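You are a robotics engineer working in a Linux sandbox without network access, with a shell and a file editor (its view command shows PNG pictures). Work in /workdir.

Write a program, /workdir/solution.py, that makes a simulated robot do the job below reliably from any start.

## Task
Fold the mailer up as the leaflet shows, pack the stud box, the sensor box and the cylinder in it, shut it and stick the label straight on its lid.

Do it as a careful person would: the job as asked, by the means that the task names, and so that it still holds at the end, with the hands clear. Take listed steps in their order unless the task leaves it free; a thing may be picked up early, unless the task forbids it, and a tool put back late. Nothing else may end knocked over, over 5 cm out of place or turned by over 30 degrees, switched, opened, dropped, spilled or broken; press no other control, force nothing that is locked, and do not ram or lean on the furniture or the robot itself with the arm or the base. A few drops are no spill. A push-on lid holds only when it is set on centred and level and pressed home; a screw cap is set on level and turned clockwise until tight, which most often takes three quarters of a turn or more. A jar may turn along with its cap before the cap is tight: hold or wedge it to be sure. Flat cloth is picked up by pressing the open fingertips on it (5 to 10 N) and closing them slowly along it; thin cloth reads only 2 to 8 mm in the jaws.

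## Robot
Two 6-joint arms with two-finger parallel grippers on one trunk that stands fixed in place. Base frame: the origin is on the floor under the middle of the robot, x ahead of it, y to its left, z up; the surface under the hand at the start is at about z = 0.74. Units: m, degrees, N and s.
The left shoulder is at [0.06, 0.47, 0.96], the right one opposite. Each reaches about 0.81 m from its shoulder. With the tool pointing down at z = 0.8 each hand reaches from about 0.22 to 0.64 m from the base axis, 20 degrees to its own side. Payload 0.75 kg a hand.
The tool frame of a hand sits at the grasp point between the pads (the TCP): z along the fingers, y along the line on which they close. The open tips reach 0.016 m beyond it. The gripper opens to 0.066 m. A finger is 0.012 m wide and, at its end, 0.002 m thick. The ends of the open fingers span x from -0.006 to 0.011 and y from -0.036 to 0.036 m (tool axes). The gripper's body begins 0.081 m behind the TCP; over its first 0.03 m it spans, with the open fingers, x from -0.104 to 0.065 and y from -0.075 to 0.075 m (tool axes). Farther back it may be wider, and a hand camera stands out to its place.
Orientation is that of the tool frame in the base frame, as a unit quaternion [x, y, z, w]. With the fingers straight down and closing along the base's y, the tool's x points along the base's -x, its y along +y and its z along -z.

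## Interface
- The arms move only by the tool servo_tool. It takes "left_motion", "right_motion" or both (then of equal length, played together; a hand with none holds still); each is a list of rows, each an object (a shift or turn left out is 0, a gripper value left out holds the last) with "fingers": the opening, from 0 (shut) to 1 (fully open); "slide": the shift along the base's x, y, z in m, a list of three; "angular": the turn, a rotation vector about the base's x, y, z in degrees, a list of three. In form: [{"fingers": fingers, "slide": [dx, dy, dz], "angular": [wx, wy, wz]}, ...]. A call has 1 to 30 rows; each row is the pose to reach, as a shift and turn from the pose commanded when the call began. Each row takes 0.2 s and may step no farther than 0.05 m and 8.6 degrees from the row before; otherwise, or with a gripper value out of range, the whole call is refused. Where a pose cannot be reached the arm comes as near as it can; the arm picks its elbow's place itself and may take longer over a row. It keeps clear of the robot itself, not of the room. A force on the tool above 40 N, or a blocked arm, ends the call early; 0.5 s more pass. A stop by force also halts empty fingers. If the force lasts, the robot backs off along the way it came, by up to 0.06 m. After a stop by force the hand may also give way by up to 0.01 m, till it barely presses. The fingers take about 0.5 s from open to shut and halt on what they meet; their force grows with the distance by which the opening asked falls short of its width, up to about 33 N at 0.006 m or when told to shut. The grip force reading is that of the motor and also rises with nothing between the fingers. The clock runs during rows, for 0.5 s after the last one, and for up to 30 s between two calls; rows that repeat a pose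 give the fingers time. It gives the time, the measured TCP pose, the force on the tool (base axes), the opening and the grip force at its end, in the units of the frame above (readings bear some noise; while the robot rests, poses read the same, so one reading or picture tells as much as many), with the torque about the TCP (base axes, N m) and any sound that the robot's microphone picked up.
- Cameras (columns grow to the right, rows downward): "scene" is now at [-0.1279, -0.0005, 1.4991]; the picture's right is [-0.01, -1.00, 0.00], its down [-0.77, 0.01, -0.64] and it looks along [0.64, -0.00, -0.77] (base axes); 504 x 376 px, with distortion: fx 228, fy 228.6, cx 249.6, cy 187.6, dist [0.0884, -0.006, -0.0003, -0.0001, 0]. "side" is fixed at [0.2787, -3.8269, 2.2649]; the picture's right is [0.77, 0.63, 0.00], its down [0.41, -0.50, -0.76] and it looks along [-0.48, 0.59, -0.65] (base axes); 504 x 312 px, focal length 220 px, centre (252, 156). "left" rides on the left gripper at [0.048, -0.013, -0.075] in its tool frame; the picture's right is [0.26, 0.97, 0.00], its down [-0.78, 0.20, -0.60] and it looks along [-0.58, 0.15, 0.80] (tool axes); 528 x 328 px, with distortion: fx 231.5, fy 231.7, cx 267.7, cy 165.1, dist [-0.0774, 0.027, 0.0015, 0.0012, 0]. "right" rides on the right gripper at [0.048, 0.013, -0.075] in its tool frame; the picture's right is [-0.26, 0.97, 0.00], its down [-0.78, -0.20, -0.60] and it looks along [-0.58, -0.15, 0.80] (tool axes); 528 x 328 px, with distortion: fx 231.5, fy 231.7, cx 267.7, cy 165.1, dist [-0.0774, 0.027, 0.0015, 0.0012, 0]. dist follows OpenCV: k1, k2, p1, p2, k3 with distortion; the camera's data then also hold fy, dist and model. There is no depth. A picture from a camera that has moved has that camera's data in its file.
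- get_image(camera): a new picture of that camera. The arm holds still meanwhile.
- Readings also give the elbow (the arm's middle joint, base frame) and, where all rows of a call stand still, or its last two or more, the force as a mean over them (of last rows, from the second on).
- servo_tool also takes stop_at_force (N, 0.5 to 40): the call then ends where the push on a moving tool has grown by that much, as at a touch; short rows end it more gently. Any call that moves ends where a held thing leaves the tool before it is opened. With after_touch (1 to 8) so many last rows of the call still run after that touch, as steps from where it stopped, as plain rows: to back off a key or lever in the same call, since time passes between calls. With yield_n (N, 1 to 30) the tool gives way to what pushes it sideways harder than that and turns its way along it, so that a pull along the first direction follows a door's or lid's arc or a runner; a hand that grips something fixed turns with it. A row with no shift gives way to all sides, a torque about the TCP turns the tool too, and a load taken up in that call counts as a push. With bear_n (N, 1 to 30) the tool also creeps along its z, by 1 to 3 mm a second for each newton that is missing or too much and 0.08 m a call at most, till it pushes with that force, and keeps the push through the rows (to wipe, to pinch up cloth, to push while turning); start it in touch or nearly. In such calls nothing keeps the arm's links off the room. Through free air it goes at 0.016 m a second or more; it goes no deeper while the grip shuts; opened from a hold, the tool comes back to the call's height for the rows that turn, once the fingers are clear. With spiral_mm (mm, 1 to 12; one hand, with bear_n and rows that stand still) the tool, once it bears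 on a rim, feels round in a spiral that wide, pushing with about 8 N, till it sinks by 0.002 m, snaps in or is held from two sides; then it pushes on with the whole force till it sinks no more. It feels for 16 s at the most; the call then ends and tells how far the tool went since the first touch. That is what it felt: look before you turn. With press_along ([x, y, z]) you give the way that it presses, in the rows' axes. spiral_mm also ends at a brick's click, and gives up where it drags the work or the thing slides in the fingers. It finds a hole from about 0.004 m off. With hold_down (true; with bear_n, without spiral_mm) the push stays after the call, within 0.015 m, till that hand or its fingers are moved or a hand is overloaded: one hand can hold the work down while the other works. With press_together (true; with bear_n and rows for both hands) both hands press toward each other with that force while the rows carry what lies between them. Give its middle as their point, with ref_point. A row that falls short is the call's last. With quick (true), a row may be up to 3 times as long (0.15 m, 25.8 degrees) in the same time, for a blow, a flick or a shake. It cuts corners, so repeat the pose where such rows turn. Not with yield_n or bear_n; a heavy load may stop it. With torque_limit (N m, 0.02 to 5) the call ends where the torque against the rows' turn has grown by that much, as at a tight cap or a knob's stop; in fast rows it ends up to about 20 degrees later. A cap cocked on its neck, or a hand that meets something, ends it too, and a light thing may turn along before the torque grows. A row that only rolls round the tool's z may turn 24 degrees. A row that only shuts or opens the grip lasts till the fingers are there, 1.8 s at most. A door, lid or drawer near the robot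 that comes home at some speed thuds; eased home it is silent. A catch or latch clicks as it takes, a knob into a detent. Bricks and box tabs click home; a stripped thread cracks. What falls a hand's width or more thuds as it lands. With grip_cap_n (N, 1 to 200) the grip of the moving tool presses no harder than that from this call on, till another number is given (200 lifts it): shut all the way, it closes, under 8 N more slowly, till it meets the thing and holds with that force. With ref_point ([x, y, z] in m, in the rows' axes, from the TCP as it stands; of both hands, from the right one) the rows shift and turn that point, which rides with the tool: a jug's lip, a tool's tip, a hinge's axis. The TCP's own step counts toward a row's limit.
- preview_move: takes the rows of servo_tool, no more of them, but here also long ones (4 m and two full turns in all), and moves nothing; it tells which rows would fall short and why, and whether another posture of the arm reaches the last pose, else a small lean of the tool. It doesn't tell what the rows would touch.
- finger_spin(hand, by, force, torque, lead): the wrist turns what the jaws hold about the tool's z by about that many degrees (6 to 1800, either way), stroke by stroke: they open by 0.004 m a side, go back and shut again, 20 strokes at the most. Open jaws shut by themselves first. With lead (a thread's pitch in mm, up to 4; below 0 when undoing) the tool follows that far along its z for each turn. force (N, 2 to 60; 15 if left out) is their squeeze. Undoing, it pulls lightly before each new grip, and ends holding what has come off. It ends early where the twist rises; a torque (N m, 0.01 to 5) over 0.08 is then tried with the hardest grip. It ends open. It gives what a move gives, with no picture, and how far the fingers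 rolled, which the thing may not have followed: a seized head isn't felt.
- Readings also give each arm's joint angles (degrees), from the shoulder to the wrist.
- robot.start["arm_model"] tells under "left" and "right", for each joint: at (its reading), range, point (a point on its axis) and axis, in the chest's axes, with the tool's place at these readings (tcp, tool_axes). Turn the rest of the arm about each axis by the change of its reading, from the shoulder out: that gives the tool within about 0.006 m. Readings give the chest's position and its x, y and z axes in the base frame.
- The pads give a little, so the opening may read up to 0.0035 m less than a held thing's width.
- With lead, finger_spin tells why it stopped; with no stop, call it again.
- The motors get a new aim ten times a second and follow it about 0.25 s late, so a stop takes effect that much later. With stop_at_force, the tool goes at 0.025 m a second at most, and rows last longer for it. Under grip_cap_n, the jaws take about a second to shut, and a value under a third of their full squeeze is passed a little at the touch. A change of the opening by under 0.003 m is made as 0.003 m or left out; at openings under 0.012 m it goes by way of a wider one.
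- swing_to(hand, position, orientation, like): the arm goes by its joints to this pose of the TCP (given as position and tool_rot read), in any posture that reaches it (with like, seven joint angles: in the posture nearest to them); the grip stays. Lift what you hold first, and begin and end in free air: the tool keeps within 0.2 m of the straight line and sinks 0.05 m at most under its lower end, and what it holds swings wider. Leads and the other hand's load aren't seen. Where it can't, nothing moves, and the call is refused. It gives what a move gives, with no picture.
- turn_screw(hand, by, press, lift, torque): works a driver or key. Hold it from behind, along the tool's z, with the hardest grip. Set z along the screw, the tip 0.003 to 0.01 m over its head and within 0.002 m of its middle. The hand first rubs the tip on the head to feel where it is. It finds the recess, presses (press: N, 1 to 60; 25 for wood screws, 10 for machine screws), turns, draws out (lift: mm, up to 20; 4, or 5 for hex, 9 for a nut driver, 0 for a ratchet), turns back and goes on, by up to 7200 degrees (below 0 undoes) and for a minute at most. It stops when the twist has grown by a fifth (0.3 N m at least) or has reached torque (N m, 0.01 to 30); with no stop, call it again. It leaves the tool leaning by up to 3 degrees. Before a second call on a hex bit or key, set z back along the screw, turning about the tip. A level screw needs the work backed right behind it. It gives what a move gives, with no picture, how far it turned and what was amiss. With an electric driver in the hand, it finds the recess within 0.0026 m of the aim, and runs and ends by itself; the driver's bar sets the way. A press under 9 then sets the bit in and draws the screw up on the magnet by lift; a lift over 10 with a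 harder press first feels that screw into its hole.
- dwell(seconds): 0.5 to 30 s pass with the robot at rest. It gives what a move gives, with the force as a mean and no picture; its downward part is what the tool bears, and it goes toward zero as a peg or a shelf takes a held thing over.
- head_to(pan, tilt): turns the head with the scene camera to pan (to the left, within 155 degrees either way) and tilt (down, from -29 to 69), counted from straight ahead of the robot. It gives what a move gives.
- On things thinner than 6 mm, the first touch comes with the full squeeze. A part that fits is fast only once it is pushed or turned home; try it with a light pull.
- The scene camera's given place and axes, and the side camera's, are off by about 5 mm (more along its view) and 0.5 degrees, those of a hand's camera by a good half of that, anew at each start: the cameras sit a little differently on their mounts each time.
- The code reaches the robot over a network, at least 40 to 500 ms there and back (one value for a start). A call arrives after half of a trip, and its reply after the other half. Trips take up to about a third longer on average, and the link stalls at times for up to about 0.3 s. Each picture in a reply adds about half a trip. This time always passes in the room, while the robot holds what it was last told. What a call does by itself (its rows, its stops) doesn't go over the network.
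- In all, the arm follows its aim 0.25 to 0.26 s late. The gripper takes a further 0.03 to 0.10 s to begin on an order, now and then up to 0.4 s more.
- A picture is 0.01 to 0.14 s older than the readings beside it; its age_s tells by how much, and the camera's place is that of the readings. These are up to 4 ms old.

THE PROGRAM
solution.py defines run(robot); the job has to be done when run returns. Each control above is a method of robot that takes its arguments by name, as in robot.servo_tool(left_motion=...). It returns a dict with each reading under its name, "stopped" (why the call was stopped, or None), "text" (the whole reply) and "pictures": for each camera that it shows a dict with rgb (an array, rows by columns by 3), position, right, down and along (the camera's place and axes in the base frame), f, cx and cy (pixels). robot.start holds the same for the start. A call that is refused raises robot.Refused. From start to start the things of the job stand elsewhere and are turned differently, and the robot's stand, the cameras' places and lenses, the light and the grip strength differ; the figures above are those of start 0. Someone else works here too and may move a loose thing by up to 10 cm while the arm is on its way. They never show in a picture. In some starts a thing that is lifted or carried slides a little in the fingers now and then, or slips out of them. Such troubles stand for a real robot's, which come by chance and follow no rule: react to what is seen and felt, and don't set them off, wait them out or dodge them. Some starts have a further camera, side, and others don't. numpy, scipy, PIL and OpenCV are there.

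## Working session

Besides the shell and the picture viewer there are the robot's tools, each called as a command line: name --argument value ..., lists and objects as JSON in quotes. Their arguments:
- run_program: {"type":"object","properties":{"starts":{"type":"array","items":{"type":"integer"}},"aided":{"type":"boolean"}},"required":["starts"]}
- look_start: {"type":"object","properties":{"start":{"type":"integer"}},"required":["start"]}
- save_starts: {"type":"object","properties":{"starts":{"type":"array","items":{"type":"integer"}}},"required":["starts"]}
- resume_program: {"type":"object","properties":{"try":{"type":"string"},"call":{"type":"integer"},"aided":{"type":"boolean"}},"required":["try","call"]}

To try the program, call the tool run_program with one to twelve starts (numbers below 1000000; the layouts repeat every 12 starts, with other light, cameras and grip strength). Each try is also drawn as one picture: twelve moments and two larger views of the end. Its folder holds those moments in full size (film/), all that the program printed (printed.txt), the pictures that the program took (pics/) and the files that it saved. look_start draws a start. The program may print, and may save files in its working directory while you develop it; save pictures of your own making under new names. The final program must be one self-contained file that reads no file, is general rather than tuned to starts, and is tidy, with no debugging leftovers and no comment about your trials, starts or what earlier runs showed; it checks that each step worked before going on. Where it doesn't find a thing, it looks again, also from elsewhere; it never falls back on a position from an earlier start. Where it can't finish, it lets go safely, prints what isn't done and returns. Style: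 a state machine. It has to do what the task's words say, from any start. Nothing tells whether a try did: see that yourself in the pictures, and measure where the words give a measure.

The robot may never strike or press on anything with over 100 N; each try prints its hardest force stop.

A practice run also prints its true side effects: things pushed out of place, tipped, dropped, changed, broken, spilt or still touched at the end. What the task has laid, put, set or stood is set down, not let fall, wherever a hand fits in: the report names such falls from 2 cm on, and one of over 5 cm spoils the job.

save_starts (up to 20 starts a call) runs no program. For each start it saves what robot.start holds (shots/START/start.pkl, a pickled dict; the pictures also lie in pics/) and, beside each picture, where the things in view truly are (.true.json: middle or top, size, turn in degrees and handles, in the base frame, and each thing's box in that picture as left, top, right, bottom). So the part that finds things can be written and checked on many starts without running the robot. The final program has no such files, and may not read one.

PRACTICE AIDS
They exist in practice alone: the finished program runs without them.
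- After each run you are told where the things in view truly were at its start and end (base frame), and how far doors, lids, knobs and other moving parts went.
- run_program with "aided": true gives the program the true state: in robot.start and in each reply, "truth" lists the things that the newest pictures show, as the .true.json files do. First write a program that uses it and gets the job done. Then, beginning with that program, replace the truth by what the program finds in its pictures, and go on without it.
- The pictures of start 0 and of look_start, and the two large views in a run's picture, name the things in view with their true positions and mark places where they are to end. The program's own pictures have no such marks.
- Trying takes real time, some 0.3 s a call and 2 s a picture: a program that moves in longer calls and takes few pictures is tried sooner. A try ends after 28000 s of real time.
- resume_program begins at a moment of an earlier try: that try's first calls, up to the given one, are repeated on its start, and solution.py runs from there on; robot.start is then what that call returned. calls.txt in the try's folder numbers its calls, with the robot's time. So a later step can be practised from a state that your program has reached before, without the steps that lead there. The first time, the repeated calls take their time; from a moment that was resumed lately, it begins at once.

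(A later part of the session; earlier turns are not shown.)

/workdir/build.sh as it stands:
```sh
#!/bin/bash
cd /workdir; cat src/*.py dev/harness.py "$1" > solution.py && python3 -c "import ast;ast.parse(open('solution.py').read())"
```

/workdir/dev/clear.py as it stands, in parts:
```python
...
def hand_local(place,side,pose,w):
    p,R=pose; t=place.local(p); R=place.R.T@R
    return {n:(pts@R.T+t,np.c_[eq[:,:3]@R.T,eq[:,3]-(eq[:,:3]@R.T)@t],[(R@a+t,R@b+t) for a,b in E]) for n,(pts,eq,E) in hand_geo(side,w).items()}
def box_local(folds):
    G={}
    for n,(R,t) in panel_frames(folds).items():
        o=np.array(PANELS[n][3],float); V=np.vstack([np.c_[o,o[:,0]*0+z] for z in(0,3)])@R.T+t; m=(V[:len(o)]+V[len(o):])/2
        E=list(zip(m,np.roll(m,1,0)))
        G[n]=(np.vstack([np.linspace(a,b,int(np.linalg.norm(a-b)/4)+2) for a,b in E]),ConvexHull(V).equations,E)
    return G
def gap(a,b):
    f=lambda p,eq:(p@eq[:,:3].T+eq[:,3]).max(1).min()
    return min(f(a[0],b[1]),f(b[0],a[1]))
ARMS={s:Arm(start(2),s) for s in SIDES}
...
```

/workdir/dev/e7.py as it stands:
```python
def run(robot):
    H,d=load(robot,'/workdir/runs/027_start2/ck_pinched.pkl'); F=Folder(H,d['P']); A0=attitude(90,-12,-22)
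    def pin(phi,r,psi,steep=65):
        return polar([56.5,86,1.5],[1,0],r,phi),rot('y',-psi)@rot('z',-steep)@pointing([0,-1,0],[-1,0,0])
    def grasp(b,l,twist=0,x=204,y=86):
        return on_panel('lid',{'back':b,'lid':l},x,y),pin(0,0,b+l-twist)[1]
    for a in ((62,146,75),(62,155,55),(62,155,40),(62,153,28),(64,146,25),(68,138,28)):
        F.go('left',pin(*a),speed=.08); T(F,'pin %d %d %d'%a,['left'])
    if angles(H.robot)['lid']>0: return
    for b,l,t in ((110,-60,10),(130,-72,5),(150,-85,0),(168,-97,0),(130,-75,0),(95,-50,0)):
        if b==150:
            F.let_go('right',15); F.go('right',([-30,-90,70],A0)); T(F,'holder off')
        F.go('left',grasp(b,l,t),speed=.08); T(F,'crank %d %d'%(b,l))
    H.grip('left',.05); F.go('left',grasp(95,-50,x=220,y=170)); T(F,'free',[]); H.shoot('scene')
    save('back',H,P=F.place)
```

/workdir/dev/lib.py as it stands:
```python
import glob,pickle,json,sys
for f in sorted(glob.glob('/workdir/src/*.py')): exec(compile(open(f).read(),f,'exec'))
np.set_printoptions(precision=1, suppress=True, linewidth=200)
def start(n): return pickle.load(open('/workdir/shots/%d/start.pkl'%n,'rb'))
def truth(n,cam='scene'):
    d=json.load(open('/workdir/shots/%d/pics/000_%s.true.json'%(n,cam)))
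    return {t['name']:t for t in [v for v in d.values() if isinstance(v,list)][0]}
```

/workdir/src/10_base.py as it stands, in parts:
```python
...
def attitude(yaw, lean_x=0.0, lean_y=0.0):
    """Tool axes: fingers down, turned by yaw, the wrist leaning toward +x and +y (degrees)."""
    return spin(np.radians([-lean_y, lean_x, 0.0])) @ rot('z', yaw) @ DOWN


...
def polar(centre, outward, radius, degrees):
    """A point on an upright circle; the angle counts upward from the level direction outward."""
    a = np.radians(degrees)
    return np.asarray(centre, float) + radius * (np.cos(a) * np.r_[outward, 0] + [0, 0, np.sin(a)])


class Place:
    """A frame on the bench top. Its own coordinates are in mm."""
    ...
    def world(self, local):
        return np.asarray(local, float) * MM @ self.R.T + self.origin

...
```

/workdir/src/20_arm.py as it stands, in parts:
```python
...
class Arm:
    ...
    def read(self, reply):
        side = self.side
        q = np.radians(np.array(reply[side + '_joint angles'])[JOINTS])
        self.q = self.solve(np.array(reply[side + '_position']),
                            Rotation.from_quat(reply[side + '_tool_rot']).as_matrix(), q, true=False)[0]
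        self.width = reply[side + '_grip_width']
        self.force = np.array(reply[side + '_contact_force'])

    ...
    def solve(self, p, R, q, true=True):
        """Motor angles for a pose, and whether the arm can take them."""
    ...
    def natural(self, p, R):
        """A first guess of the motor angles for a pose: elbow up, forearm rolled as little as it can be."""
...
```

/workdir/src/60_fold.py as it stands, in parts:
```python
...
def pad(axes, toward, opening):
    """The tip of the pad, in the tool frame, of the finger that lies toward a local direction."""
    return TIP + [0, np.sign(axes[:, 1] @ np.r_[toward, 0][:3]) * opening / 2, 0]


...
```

resume_program --try "027_start2" --call 49 --aided true

```text
start 2: the program crashed; ended at 117 s after 3 calls; force stops 0; side effects: spares box is still touched; spares box lid is still touched; spares box left dust is still touched; picture: runs/028_start2/film.png
truly, at the start (base frame, m): mailer middle [0.291, 0.009, 0.741], turned -95.0 degrees; stud box middle [0.233, 0.347, 0.749], turned -79.0 degrees; mailer inside top [0.295, 0.008, 0.743], turned -95.0 degrees; sensor box middle [0.373, 0.317, 0.748], turned -90.0 degrees; cylinder middle [0.52, 0.319, 0.748], turned 50.0 degrees; label middle [0.449, -0.286, 0.815], turned -99.0 degrees; mailer back wall middle [0.379, 0.0, 0.741], turned to -0.0 degrees (shut 90.0, open 0.0); mailer right outer wall middle [0.279, -0.121, 0.741], turned to -0.0 degrees (shut 90.0, open 0.0); mailer front wall middle [0.204, 0.017, 0.741], turned to 0.0 degrees (shut 90.0, open 0.0); mailer right back ear middle [0.366, -0.119, 0.741], turned to 0.0 degrees (shut 90.0, open 0.0); mailer right wall top middle [0.276, -0.155, 0.741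], turned to 0.0 degrees (shut 90.0, open 0.0); mailer right inner wall middle [0.272, -0.189, 0.741], turned to 0.0 degrees (shut 90.0, open 0.0); mailer left outer wall middle [0.303, 0.138, 0.741], turned to -0.0 degrees (shut 90.0, open 0.0); mailer lid middle [0.465, -0.008, 0.741], turned to -0.0 degrees (shut 90.0, open 0.0); mailer left back ear middle [0.389, 0.12, 0.741], turned to 0.0 degrees (shut 90.0, open 0.0); mailer left front ear middle [0.216, 0.136, 0.741], turned to -0.0 degrees (shut 90.0, open 0.0)
truly, at the end (base frame, m): mailer middle [0.313, 0.026, 0.743], turned -86.0 degrees; stud box middle [0.233, 0.347, 0.749], turned -79.0 degrees; mailer inside top [0.316, 0.026, 0.745], turned -86.0 degrees; sensor box middle [0.373, 0.317, 0.748], turned -90.0 degrees; cylinder middle [0.52, 0.319, 0.748], turned 50.0 degrees; label middle [0.449, -0.286, 0.815], turned -99.0 degrees; mailer left lid wing middle [0.423, 0.143, 0.846], turned to 4.3 degrees (shut 90.0, open 0.0); mailer left outer wall middle [0.304, 0.155, 0.744], turned to 0.2 degrees (shut 90.0, open 0.0); mailer front wall middle [0.225, 0.02, 0.741], turned to 2.1 degrees (shut 90.0, open 0.0); mailer tuck flap middle [0.48, 0.036, 0.912], turned to 0.0 degrees (shut 90.0, open 0.0); mailer back wall middle [0.384, 0.03, 0.773], turned to 59.2 degrees (shut 90.0, open 0.0); mailer left front ear middle [0.219, 0.14, 0.742], turned to 0.1 degrees (shut 90.0, open 0.0); mailer lid middle [0.431, 0.033, 0.845], turned to -7.4 degrees (shut 90.0, open 0.0); mailer left back ear middle [0.376, 0.15, 0.772], turned to 0.0 degrees (shut 90.0, open 0.0); mailer left wall top middle [0.302, 0.19, 0.744], turned to -0.0 degrees (shut 90.0, open 0.0); mailer left inner wall middle [0.3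, 0.224, 0.744], turned to -0.0 degrees (shut 90.0, open 0.0)
truly, parts that move: mailer back wall turns from 90 (shut) to 0 (open) degrees: -0 at the start, -0 to 59.2 on the way, 59.2 at the end; mailer right outer wall turns from 90 (shut) to 0 (open) degrees: -0 at the start, -0 to 0.4 on the way, 0.4 at the end; mailer front wall turns from 90 (shut) to 0 (open) degrees: 0 at the start, 0 to 2.2 on the way, 2.1 at the end; mailer right back ear turns from 90 (shut) to 0 (open) degrees: 0 at the start, 0 to 0 on the way, 0 at the end; mailer right wall top turns from 90 (shut) to 0 (open) degrees: 0 at the start, 0 to 0.4 on the way, 0.4 at the end; mailer right inner wall turns from 90 (shut) to 0 (open) degrees: 0 at the start, 0 to 0 on the way, -0 at the end; mailer left outer wall turns from 90 (shut) to 0 (open) degrees: -0 at the start, -0 to 0.2 on the way, 0.2 at the end; mailer lid turns from 90 (shut) to 0 (open) degrees: -0 at the start, -7.4 to 71 on the way, -7.4 at the end
50 pin 62 146 75 m(0,0,2,a0,t0) B=35 lid=42 | l(124,90,122)e(-1,4,-8)f(1,-0,-7)w2
51 pin 62 155 55 m(1,-0,4,a0,t2) B=46 F=2 Lw=2 lid=16 | l(132,90,131)e(3,4,-7)f(-5,4,-5)w3
52 pin 62 155 40 m(1,1,4,a1,t2) B=59 F=2 Lw=4 lid=-7 | l(133,92,131)e(4,6,-7)f(2,1,-2)w4
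Traceback (most recent call last):
  File "solution.py", line 738, in run
    F.go('left',pin(*a),speed=.08); T(F,'pin %d %d %d'%a,['left'])
    ~~~~^^^^^^^^^^^^^^^^^^^^^^^^^^
  File "solution.py", line 645, in go
    self.hands.go(side, *[self.place.pose(point, axes, at) for point, axes in steps], **options)
    ~~~~~~~~~~~~~^^^^^^^^^^^^^^^^^^^^^^^^^^^^^^^^^^^^^^^^^^^^^^^^^^^^^^^^^^^^^^^^^^^^^^^^^^^^^^^
  File "solution.py", line 289, in go
    self.move({side: poses}, speed, None if fingers is None else {side: fingers}, **options)
    ~~~~~~~~~^^^^^^^^^^^^^^^^^^^^^^^^^^^^^^^^^^^^^^^^^^^^^^^^^^^^^^^^^^^^^^^^^^^^^^^^^^^^^^^
  File "solution.py", line 252, in move
    self.play({side: self.trace(side, poses, speed) for side, poses in paths.items()}, fingers, **options)
                     ~~~~~~~~~~^^^^^^^^^^^^^^^^^^^^
  File "solution.py", line 245, in trace
    raise Trouble('the %s hand cannot reach %s' % (side, np.round(p, 3)))
<run_path>.Trouble: the left hand cannot reach [0.4 0.1 0.9]
```

```bash
cd /workdir && python3 - <<'E'
s=open('dev/e7.py').read()
s=s.replace("((62,146,75),(62,155,55),(62,155,40),(62,153,28),(64,146,25),(68,138,28))","((62,148,72),(66,155,55),(70,155,45),(74,151,40),(82,140,42))")
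open('dev/e7.py','w').write(s)
E
./build.sh dev/e7.py
```

```text
(no output)
```

resume_program --try "027_start2" --call 49 --aided true

```text
start 2: the program ran to its end; ended at 141 s after 17 calls; force stops 0; side effects: none; picture: runs/029_start2/film.png
truly, at the start (base frame, m): mailer middle [0.291, 0.009, 0.741], turned -95.0 degrees; stud box middle [0.233, 0.347, 0.749], turned -79.0 degrees; mailer inside top [0.295, 0.008, 0.743], turned -95.0 degrees; sensor box middle [0.373, 0.317, 0.748], turned -90.0 degrees; cylinder middle [0.52, 0.319, 0.748], turned 50.0 degrees; label middle [0.449, -0.286, 0.815], turned -99.0 degrees; mailer back wall middle [0.379, 0.0, 0.741], turned to -0.0 degrees (shut 90.0, open 0.0); mailer right outer wall middle [0.279, -0.121, 0.741], turned to -0.0 degrees (shut 90.0, open 0.0); mailer front wall middle [0.204, 0.017, 0.741], turned to 0.0 degrees (shut 90.0, open 0.0); mailer right back ear middle [0.366, -0.119, 0.741], turned to 0.0 degrees (shut 90.0, open 0.0); mailer right wall top middle [0.276, -0.155, 0.741], turned to 0.0 degrees (shut 90.0, open 0.0); mailer right inner wall middle [0.272, -0.189, 0.741], turned to 0.0 degrees (shut 90.0, open 0.0); mailer left outer wall middle [0.303, 0.138, 0.741], turned to -0.0 degrees (shut 90.0, open 0.0); mailer lid middle [0.465, -0.008, 0.741], turned to -0.0 degrees (shut 90.0, open 0.0); mailer left back ear middle [0.389, 0.12, 0.741], turned to 0.0 degrees (shut 90.0, open 0.0); mailer left front ear middle [0.216, 0.136, 0.741], turned to -0.0 degrees (shut 90.0, open 0.0)
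truly, at the end (base frame, m): mailer middle [0.299, 0.03, 0.741], turned -83.0 degrees; stud box middle [0.233, 0.347, 0.749], turned -79.0 degrees; mailer inside top [0.303, 0.03, 0.743], turned -83.0 degrees; sensor box middle [0.373, 0.317, 0.748], turned -90.0 degrees; cylinder middle [0.52, 0.319, 0.748], turned 50.0 degrees; label middle [0.449, -0.286, 0.815], turned -99.0 degrees; mailer left lid wing middle [0.41, 0.155, 0.829], turned to -0.2 degrees (shut 90.0, open 0.0); mailer right outer wall middle [0.316, -0.099, 0.742], turned to 0.0 degrees (shut 90.0, open 0.0); mailer right front ear middle [0.229, -0.1, 0.742], turned to 0.0 degrees (shut 90.0, open 0.0); mailer right back ear middle [0.381, -0.081, 0.77], turned to -0.7 degrees (shut 90.0, open 0.0); mailer right wall top middle [0.32, -0.134, 0.742], turned to 0.3 degrees (shut 90.0, open 0.0); mailer right inner wall middle [0.325, -0.168, 0.742], turned to -0.0 degrees (shut 90.0, open 0.0); mailer front wall middle [0.212, 0.018, 0.742], turned to 0.8 degrees (shut 90.0, open 0.0); mailer back wall middle [0.366, 0.038, 0.771], turned to 69.6 degrees (shut 90.0, open 0.0); mailer left back ear middle [0.35, 0.157, 0.77], turned to -0.7 degrees (shut 90.0, open 0.0); mailer right lid wing middle [0.438, -0.064, 0.829], turned to 0.0 degrees (shut 90.0, open 0.0)
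truly, parts that move: mailer back wall turns from 90 (shut) to 0 (open) degrees: -0 at the start, -0 to 140.6 on the way, 69.6 at the end; mailer right outer wall turns from 90 (shut) to 0 (open) degrees: -0 at the start, -0 to 0.1 on the way, 0 at the end; mailer front wall turns from 90 (shut) to 0 (open) degrees: 0 at the start, 0 to 0.9 on the way, 0.8 at the end; mailer right back ear turns from 90 (shut) to 0 (open) degrees: 0 at the start, -6 to 0 on the way, -0.7 at the end; mailer right wall top turns from 90 (shut) to 0 (open) degrees: 0 at the start, 0 to 0.3 on the way, 0.3 at the end; mailer right inner wall turns from 90 (shut) to 0 (open) degrees: 0 at the start, 0 to 0 on the way, -0 at the end; mailer left outer wall turns from 90 (shut) to 0 (open) degrees: -0 at the start, -0 to 0.1 on the way, 0 at the end; mailer lid turns from 90 (shut) to 0 (open) degrees: -0 at the start, -78.2 to 71 on the way, -38.6 at the end
50 pin 62 148 72 m(0,0,2,a0,t0) B=40 lid=34 | l(125,90,125)e(-1,4,-7)f(-5,4,-5)w2
51 pin 66 155 55 m(0,0,2,a0,t1) B=56 Lw=3 lid=10 | l(122,91,135)e(2,5,-8)f(-5,4,-6)w4
52 pin 70 155 45 m(0,1,2,a1,t1) B=73 Lw=4 lid=-15 | l(113,92,139)e(4,6,-9)f(-6,4,-4)w4
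53 pin 74 151 40 m(0,1,2,a1,t1) B=84 Lw=5 lid=-28 | l(104,92,139)e(6,6,-8)f(6,-0,-3)w5
54 pin 82 140 42 m(0,1,1,a2,t0) B=101 Lw=5 lid=-43 | l(83,92,138)e(7,6,-2)f(14,-3,-0)w5
55 crank 110 -60 m(0,1,1,a2,t0) B=104 lid=-58 | l(96,93,125)e(6,7,-1)f(-2,7,4)w3 r(-16,50,7)e(-2,9,16)f(-4,0,15)w0
56 crank 130 -72 m(0,1,1,a2,t0) B=122 lid=-65 | l(67,92,126)e(6,6,5)f(9,1,4)w2 r(-16,50,7)e(-2,9,16)f(-2,-0,15)w0
59 holder off m(-13,-5,1,a2,t0) B=116 Lw=-2 lid=-62 | l(61,87,128)e(1,1,6)f(4,-2,4)w2 r(-30,-91,68)e(0,-1,-2)f(2,4,-2)w0
60 crank 150 -85 m(-13,-6,1,a2,t0) B=135 Lw=-3 lid=-74 | l(37,84,121)e(-1,-2,11)f(3,-1,10)w3 r(-30,-91,68)e(0,-1,-2)f(2,5,-3)w0
61 crank 168 -97 m(-13,-6,1,a2,t0) B=141 Lbe=-6 Lw=-5 Rbe=-6 lid=-78 | l(31,84,117)e(8,-2,22)f(6,2,18)w4 r(-30,-91,68)e(0,-1,-2)f(2,4,-2)w0
62 crank 130 -75 m(-12,-7,2,a1,t1) B=120 Lw=-2 lid=-68 | l(61,84,123)e(-4,-2,4)f(-4,1,6)w2 r(-30,-92,68)e(0,-2,-2)f(2,4,-2)w0
63 crank 95 -50 m(-14,-3,1,a1,t0) B=83 lid=-39 | l(109,88,123)e(-1,2,-1)f(-7,5,2)w2 r(-30,-92,69)e(0,-2,-1)f(2,3,-2)w0
65 free m(-13,6,1,a4,t0) B=70 | 
checkpoint back at call 66
```

```bash
cd /workdir
cat >> dev/clear.py <<'E'
def margin(place,folds,hands,skip=()):
    """smallest clearance (mm) and what it is"""
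    B=box_local(folds); G={s:hand_local(place,s,p,w) for s,(p,w) in hands.items()}; out=[]
    for s,g in G.items():
        a=ARMS[s]; q,ok=a.solve(*hands[s][0],a.natural(*hands[s][0])); d=np.degrees(q)
        if not ok: return (-50,s+' unreach')
        out+=[(abs(d[4])-5,s+' pitch'),(d[2]-20,s+' elbow'),((172-abs(d[5]))*2,s+' roll')]
        for n,part in g.items():
            W=place.world(part[0]); out.append((np.maximum(W[:,0]-.155,W[:,2]-.92).min()*1000,s+n+'/deck'))
            if n[0]!='f': out.append((part[0][:,2].min()-15,s+n+'/table'))
            lo,hi=part[0].min(0)-30,part[0].max(0)+30
            for m,pan in B.items():
                if n[0]=='f' and any((s[0]+':'+m).startswith(k) for k in skip): continue
                if (pan[0].min(0)<hi).all() and (pan[0].max(0)>lo).all(): out.append((gap(part,pan),s+n+'/'+m))
    if len(G)==2:
        for n,a in G['left'].items():
            for m,b in G['right'].items():
                if (a[0].min(0)-45<b[0].max(0)).all() and (a[0].max(0)+45>b[0].min(0)).all(): out.append((gap(a,b)-8,'HANDS '+n+'-'+m))
    return min(out)
def search(f,x0,step,n=150,seed=0):
    rng=np.random.default_rng(seed); x=np.array(x0,float); best=f(x)
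    for i in range(n):
        y=np.round(x+rng.normal(size=len(x))*step*(rng.random(len(x))<.5)*(1 if i<n/2 else .5)); v=f(y)
        if v[0]>best[0]: x,best=y,v
    return x,best
E
cat > dev/c2.py <<'E'
exec(open('/workdir/dev/clear.py').read())
P=Place(.37,.03,0)
def f(x):
    hx,hy,yaw,lx,ly,py,pyaw,plx,ply=x
    if hx>12 or abs(py-hy)>25 or py<20 or py>75 or abs(ply)>30 or abs(ly)>35 or abs(lx)>25 or not -20<plx<-3: return (-99,'')
    hold=(P.pose([hx,hy,3],attitude(yaw,lx,ly)),0); r=[]
    for a in (0,75,100,125):
        A=attitude(-100,-9,12) if a<80 else attitude(pyaw,plx,ply); w=38 if a<80 else 16
        pose=P.pose(polar([-56.5,py,1.5],[-1,0],(63 if a==0 else 55),a),A,pad(A,[-1,0],w/1000))
        r.append(margin(P,{'back':80,'lid':-40,'front':a},{'left':(pose,w),'right':hold},skip=('l:front','r:floor','l:left front')))
    return min(r)
import sys
for y0 in eval(sys.argv[1]):
    x,b=search(f,[5,30,y0,10,-28,50,-90,-15,25],np.array([5,8,15,6,6,8,10,4,5]),120); print(x,b)
E
(python3 dev/c2.py "[90,-60]" & python3 dev/c2.py "[130,-120]"; wait)
```

```text
[  9.  32.  96.  19. -31.  53. -72. -18.  23.] (np.float64(-1.2791650832879995), 'rightrail/lid')
[  2.  39. -78.   3. -26.  55. -62. -19.  24.] (np.float64(-0.9121751685391297), 'rightrail/lid')
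[  1.  34. 150.  12. -35.  52. -69. -12.  28.] (np.float64(-5.078356157155357), 'HANDS f+-d405')
[ -4.  22. -77.   7. -31.  47. -86. -14.  26.] (np.float64(-0.8193166733640287), 'rightf-/front')
```

```bash
cd /workdir && cat > dev/c2.py <<'E'
exec(open('/workdir/dev/clear.py').read())
P=Place(.37,.03,0)
def f(x):
    hx,hy,yaw,lx,ly,py,pyaw,plx,ply=x
    if hx>15 or abs(py-hy)>25 or py<20 or py>80 or abs(ply)>35 or abs(ly)>35 or abs(lx)>25 or not -38<plx<-3: return (-99,'')
    hold=(P.pose([hx,hy,3],attitude(yaw,lx,ly)),0); r=[]
    for a in (0,70,100,122):
        A=attitude(-100,-9,12) if a<80 else attitude(pyaw,plx,ply); w=38 if a<80 else 0
        pose=P.pose(polar([-56.5,py,1.5],[-1,0],(63 if a==0 else 55),a),A,pad(A,[-1,0],w/1000))
        r.append(margin(P,{'back':78,'lid':-52,'front':a},{'left':(pose,w),'right':hold},skip=('l:front','r:floor','l:left front','r:front')))
    return min(r)
import sys
for y0 in eval(sys.argv[1]):
    x,b=search(f,[12,30,y0,10,-28,55,-80,-30,25],np.array([4,8,12,5,5,8,12,4,5]),150); print(x,b)
E
(python3 dev/c2.py "[90,70]" & python3 dev/c2.py "[110,-70]"; wait)
```

```text
[ 13.  24.  85.   8. -32.  49. -83. -34.  12.] (np.float64(-0.7265787074640535), 'rightrail/lid')
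[ 13.  34.  81.   5. -34.  58. -66. -29.  27.] (np.float64(-0.7161529455501672), 'rightrail/lid')
[  2.  28.  82.   8. -31.  52. -61. -34.  33.] (np.float64(-0.8823257404396827), 'HANDS rail-d405')
[  4.  11. -84.  -1. -25.  32. -87. -28.  16.] (np.float64(5.657172516056427), 'rightrail/front')
```

```bash
cd /workdir && sed -i 's/abs(py-hy)>25 or py<20 or py>80/abs(py-hy)>30 or py>-20 or hy<-88/; s/\[12,30,y0,10,-28,55,-80,-30,25\]/[8,-80,y0,0,-28,-50,-80,-30,20]/; s/.lid.:-52/"lid":-40/' dev/c2.py && (python3 dev/c2.py "[90,60]" & python3 dev/c2.py "[120,-70]"; wait)
```

```text
[ -1. -78.  68.  14. -35. -49. -67. -30.  34.] (np.float64(0.9324711918982409), 'rightrail/right wing')
[  9. -79.  66.   4. -35. -49. -70. -32.  15.] (np.float64(2.0149726384520594), 'HANDS rail-rail')
[  4. -81. 179.   9. -29. -56. -37. -35.  23.] (np.float64(4.171399139858067), 'rightcam/right wing')
[  9. -82. -88.   0. -30. -53. -74. -33.   6.] (np.float64(5.183284807907512), 'rightf-tip/right outer')
```

```bash
cd /workdir && ls && ls dev src runs | head -120
```

```text
build.sh
dev
mont.py
pics
runs
shots
solution.py
src
start0
dev:
c1.py
c2.py
clear.py
e1.py
e2.py
e3.py
e4.py
e5.py
e6.py
e7.py
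flat.py
harness.py
kin.py
lib.py

runs:
002_start0
003_start0
003_start11
003_start2
004_start11
004_start2
006_start2
007_start2
008_start2
009_start2
010_start2
011_start2
012_start2
013_start2
014_start2
015_start2
016_start2
017_start2
018_start2
019_start2
020_start2
021_start2
022_start2
023_start2
024_start2
025_start2
026_start2
027_start2
028_start2
029_start2

src:
10_base.py
20_arm.py
25_box.py
30_view.py
40_survey.py
60_fold.py
```

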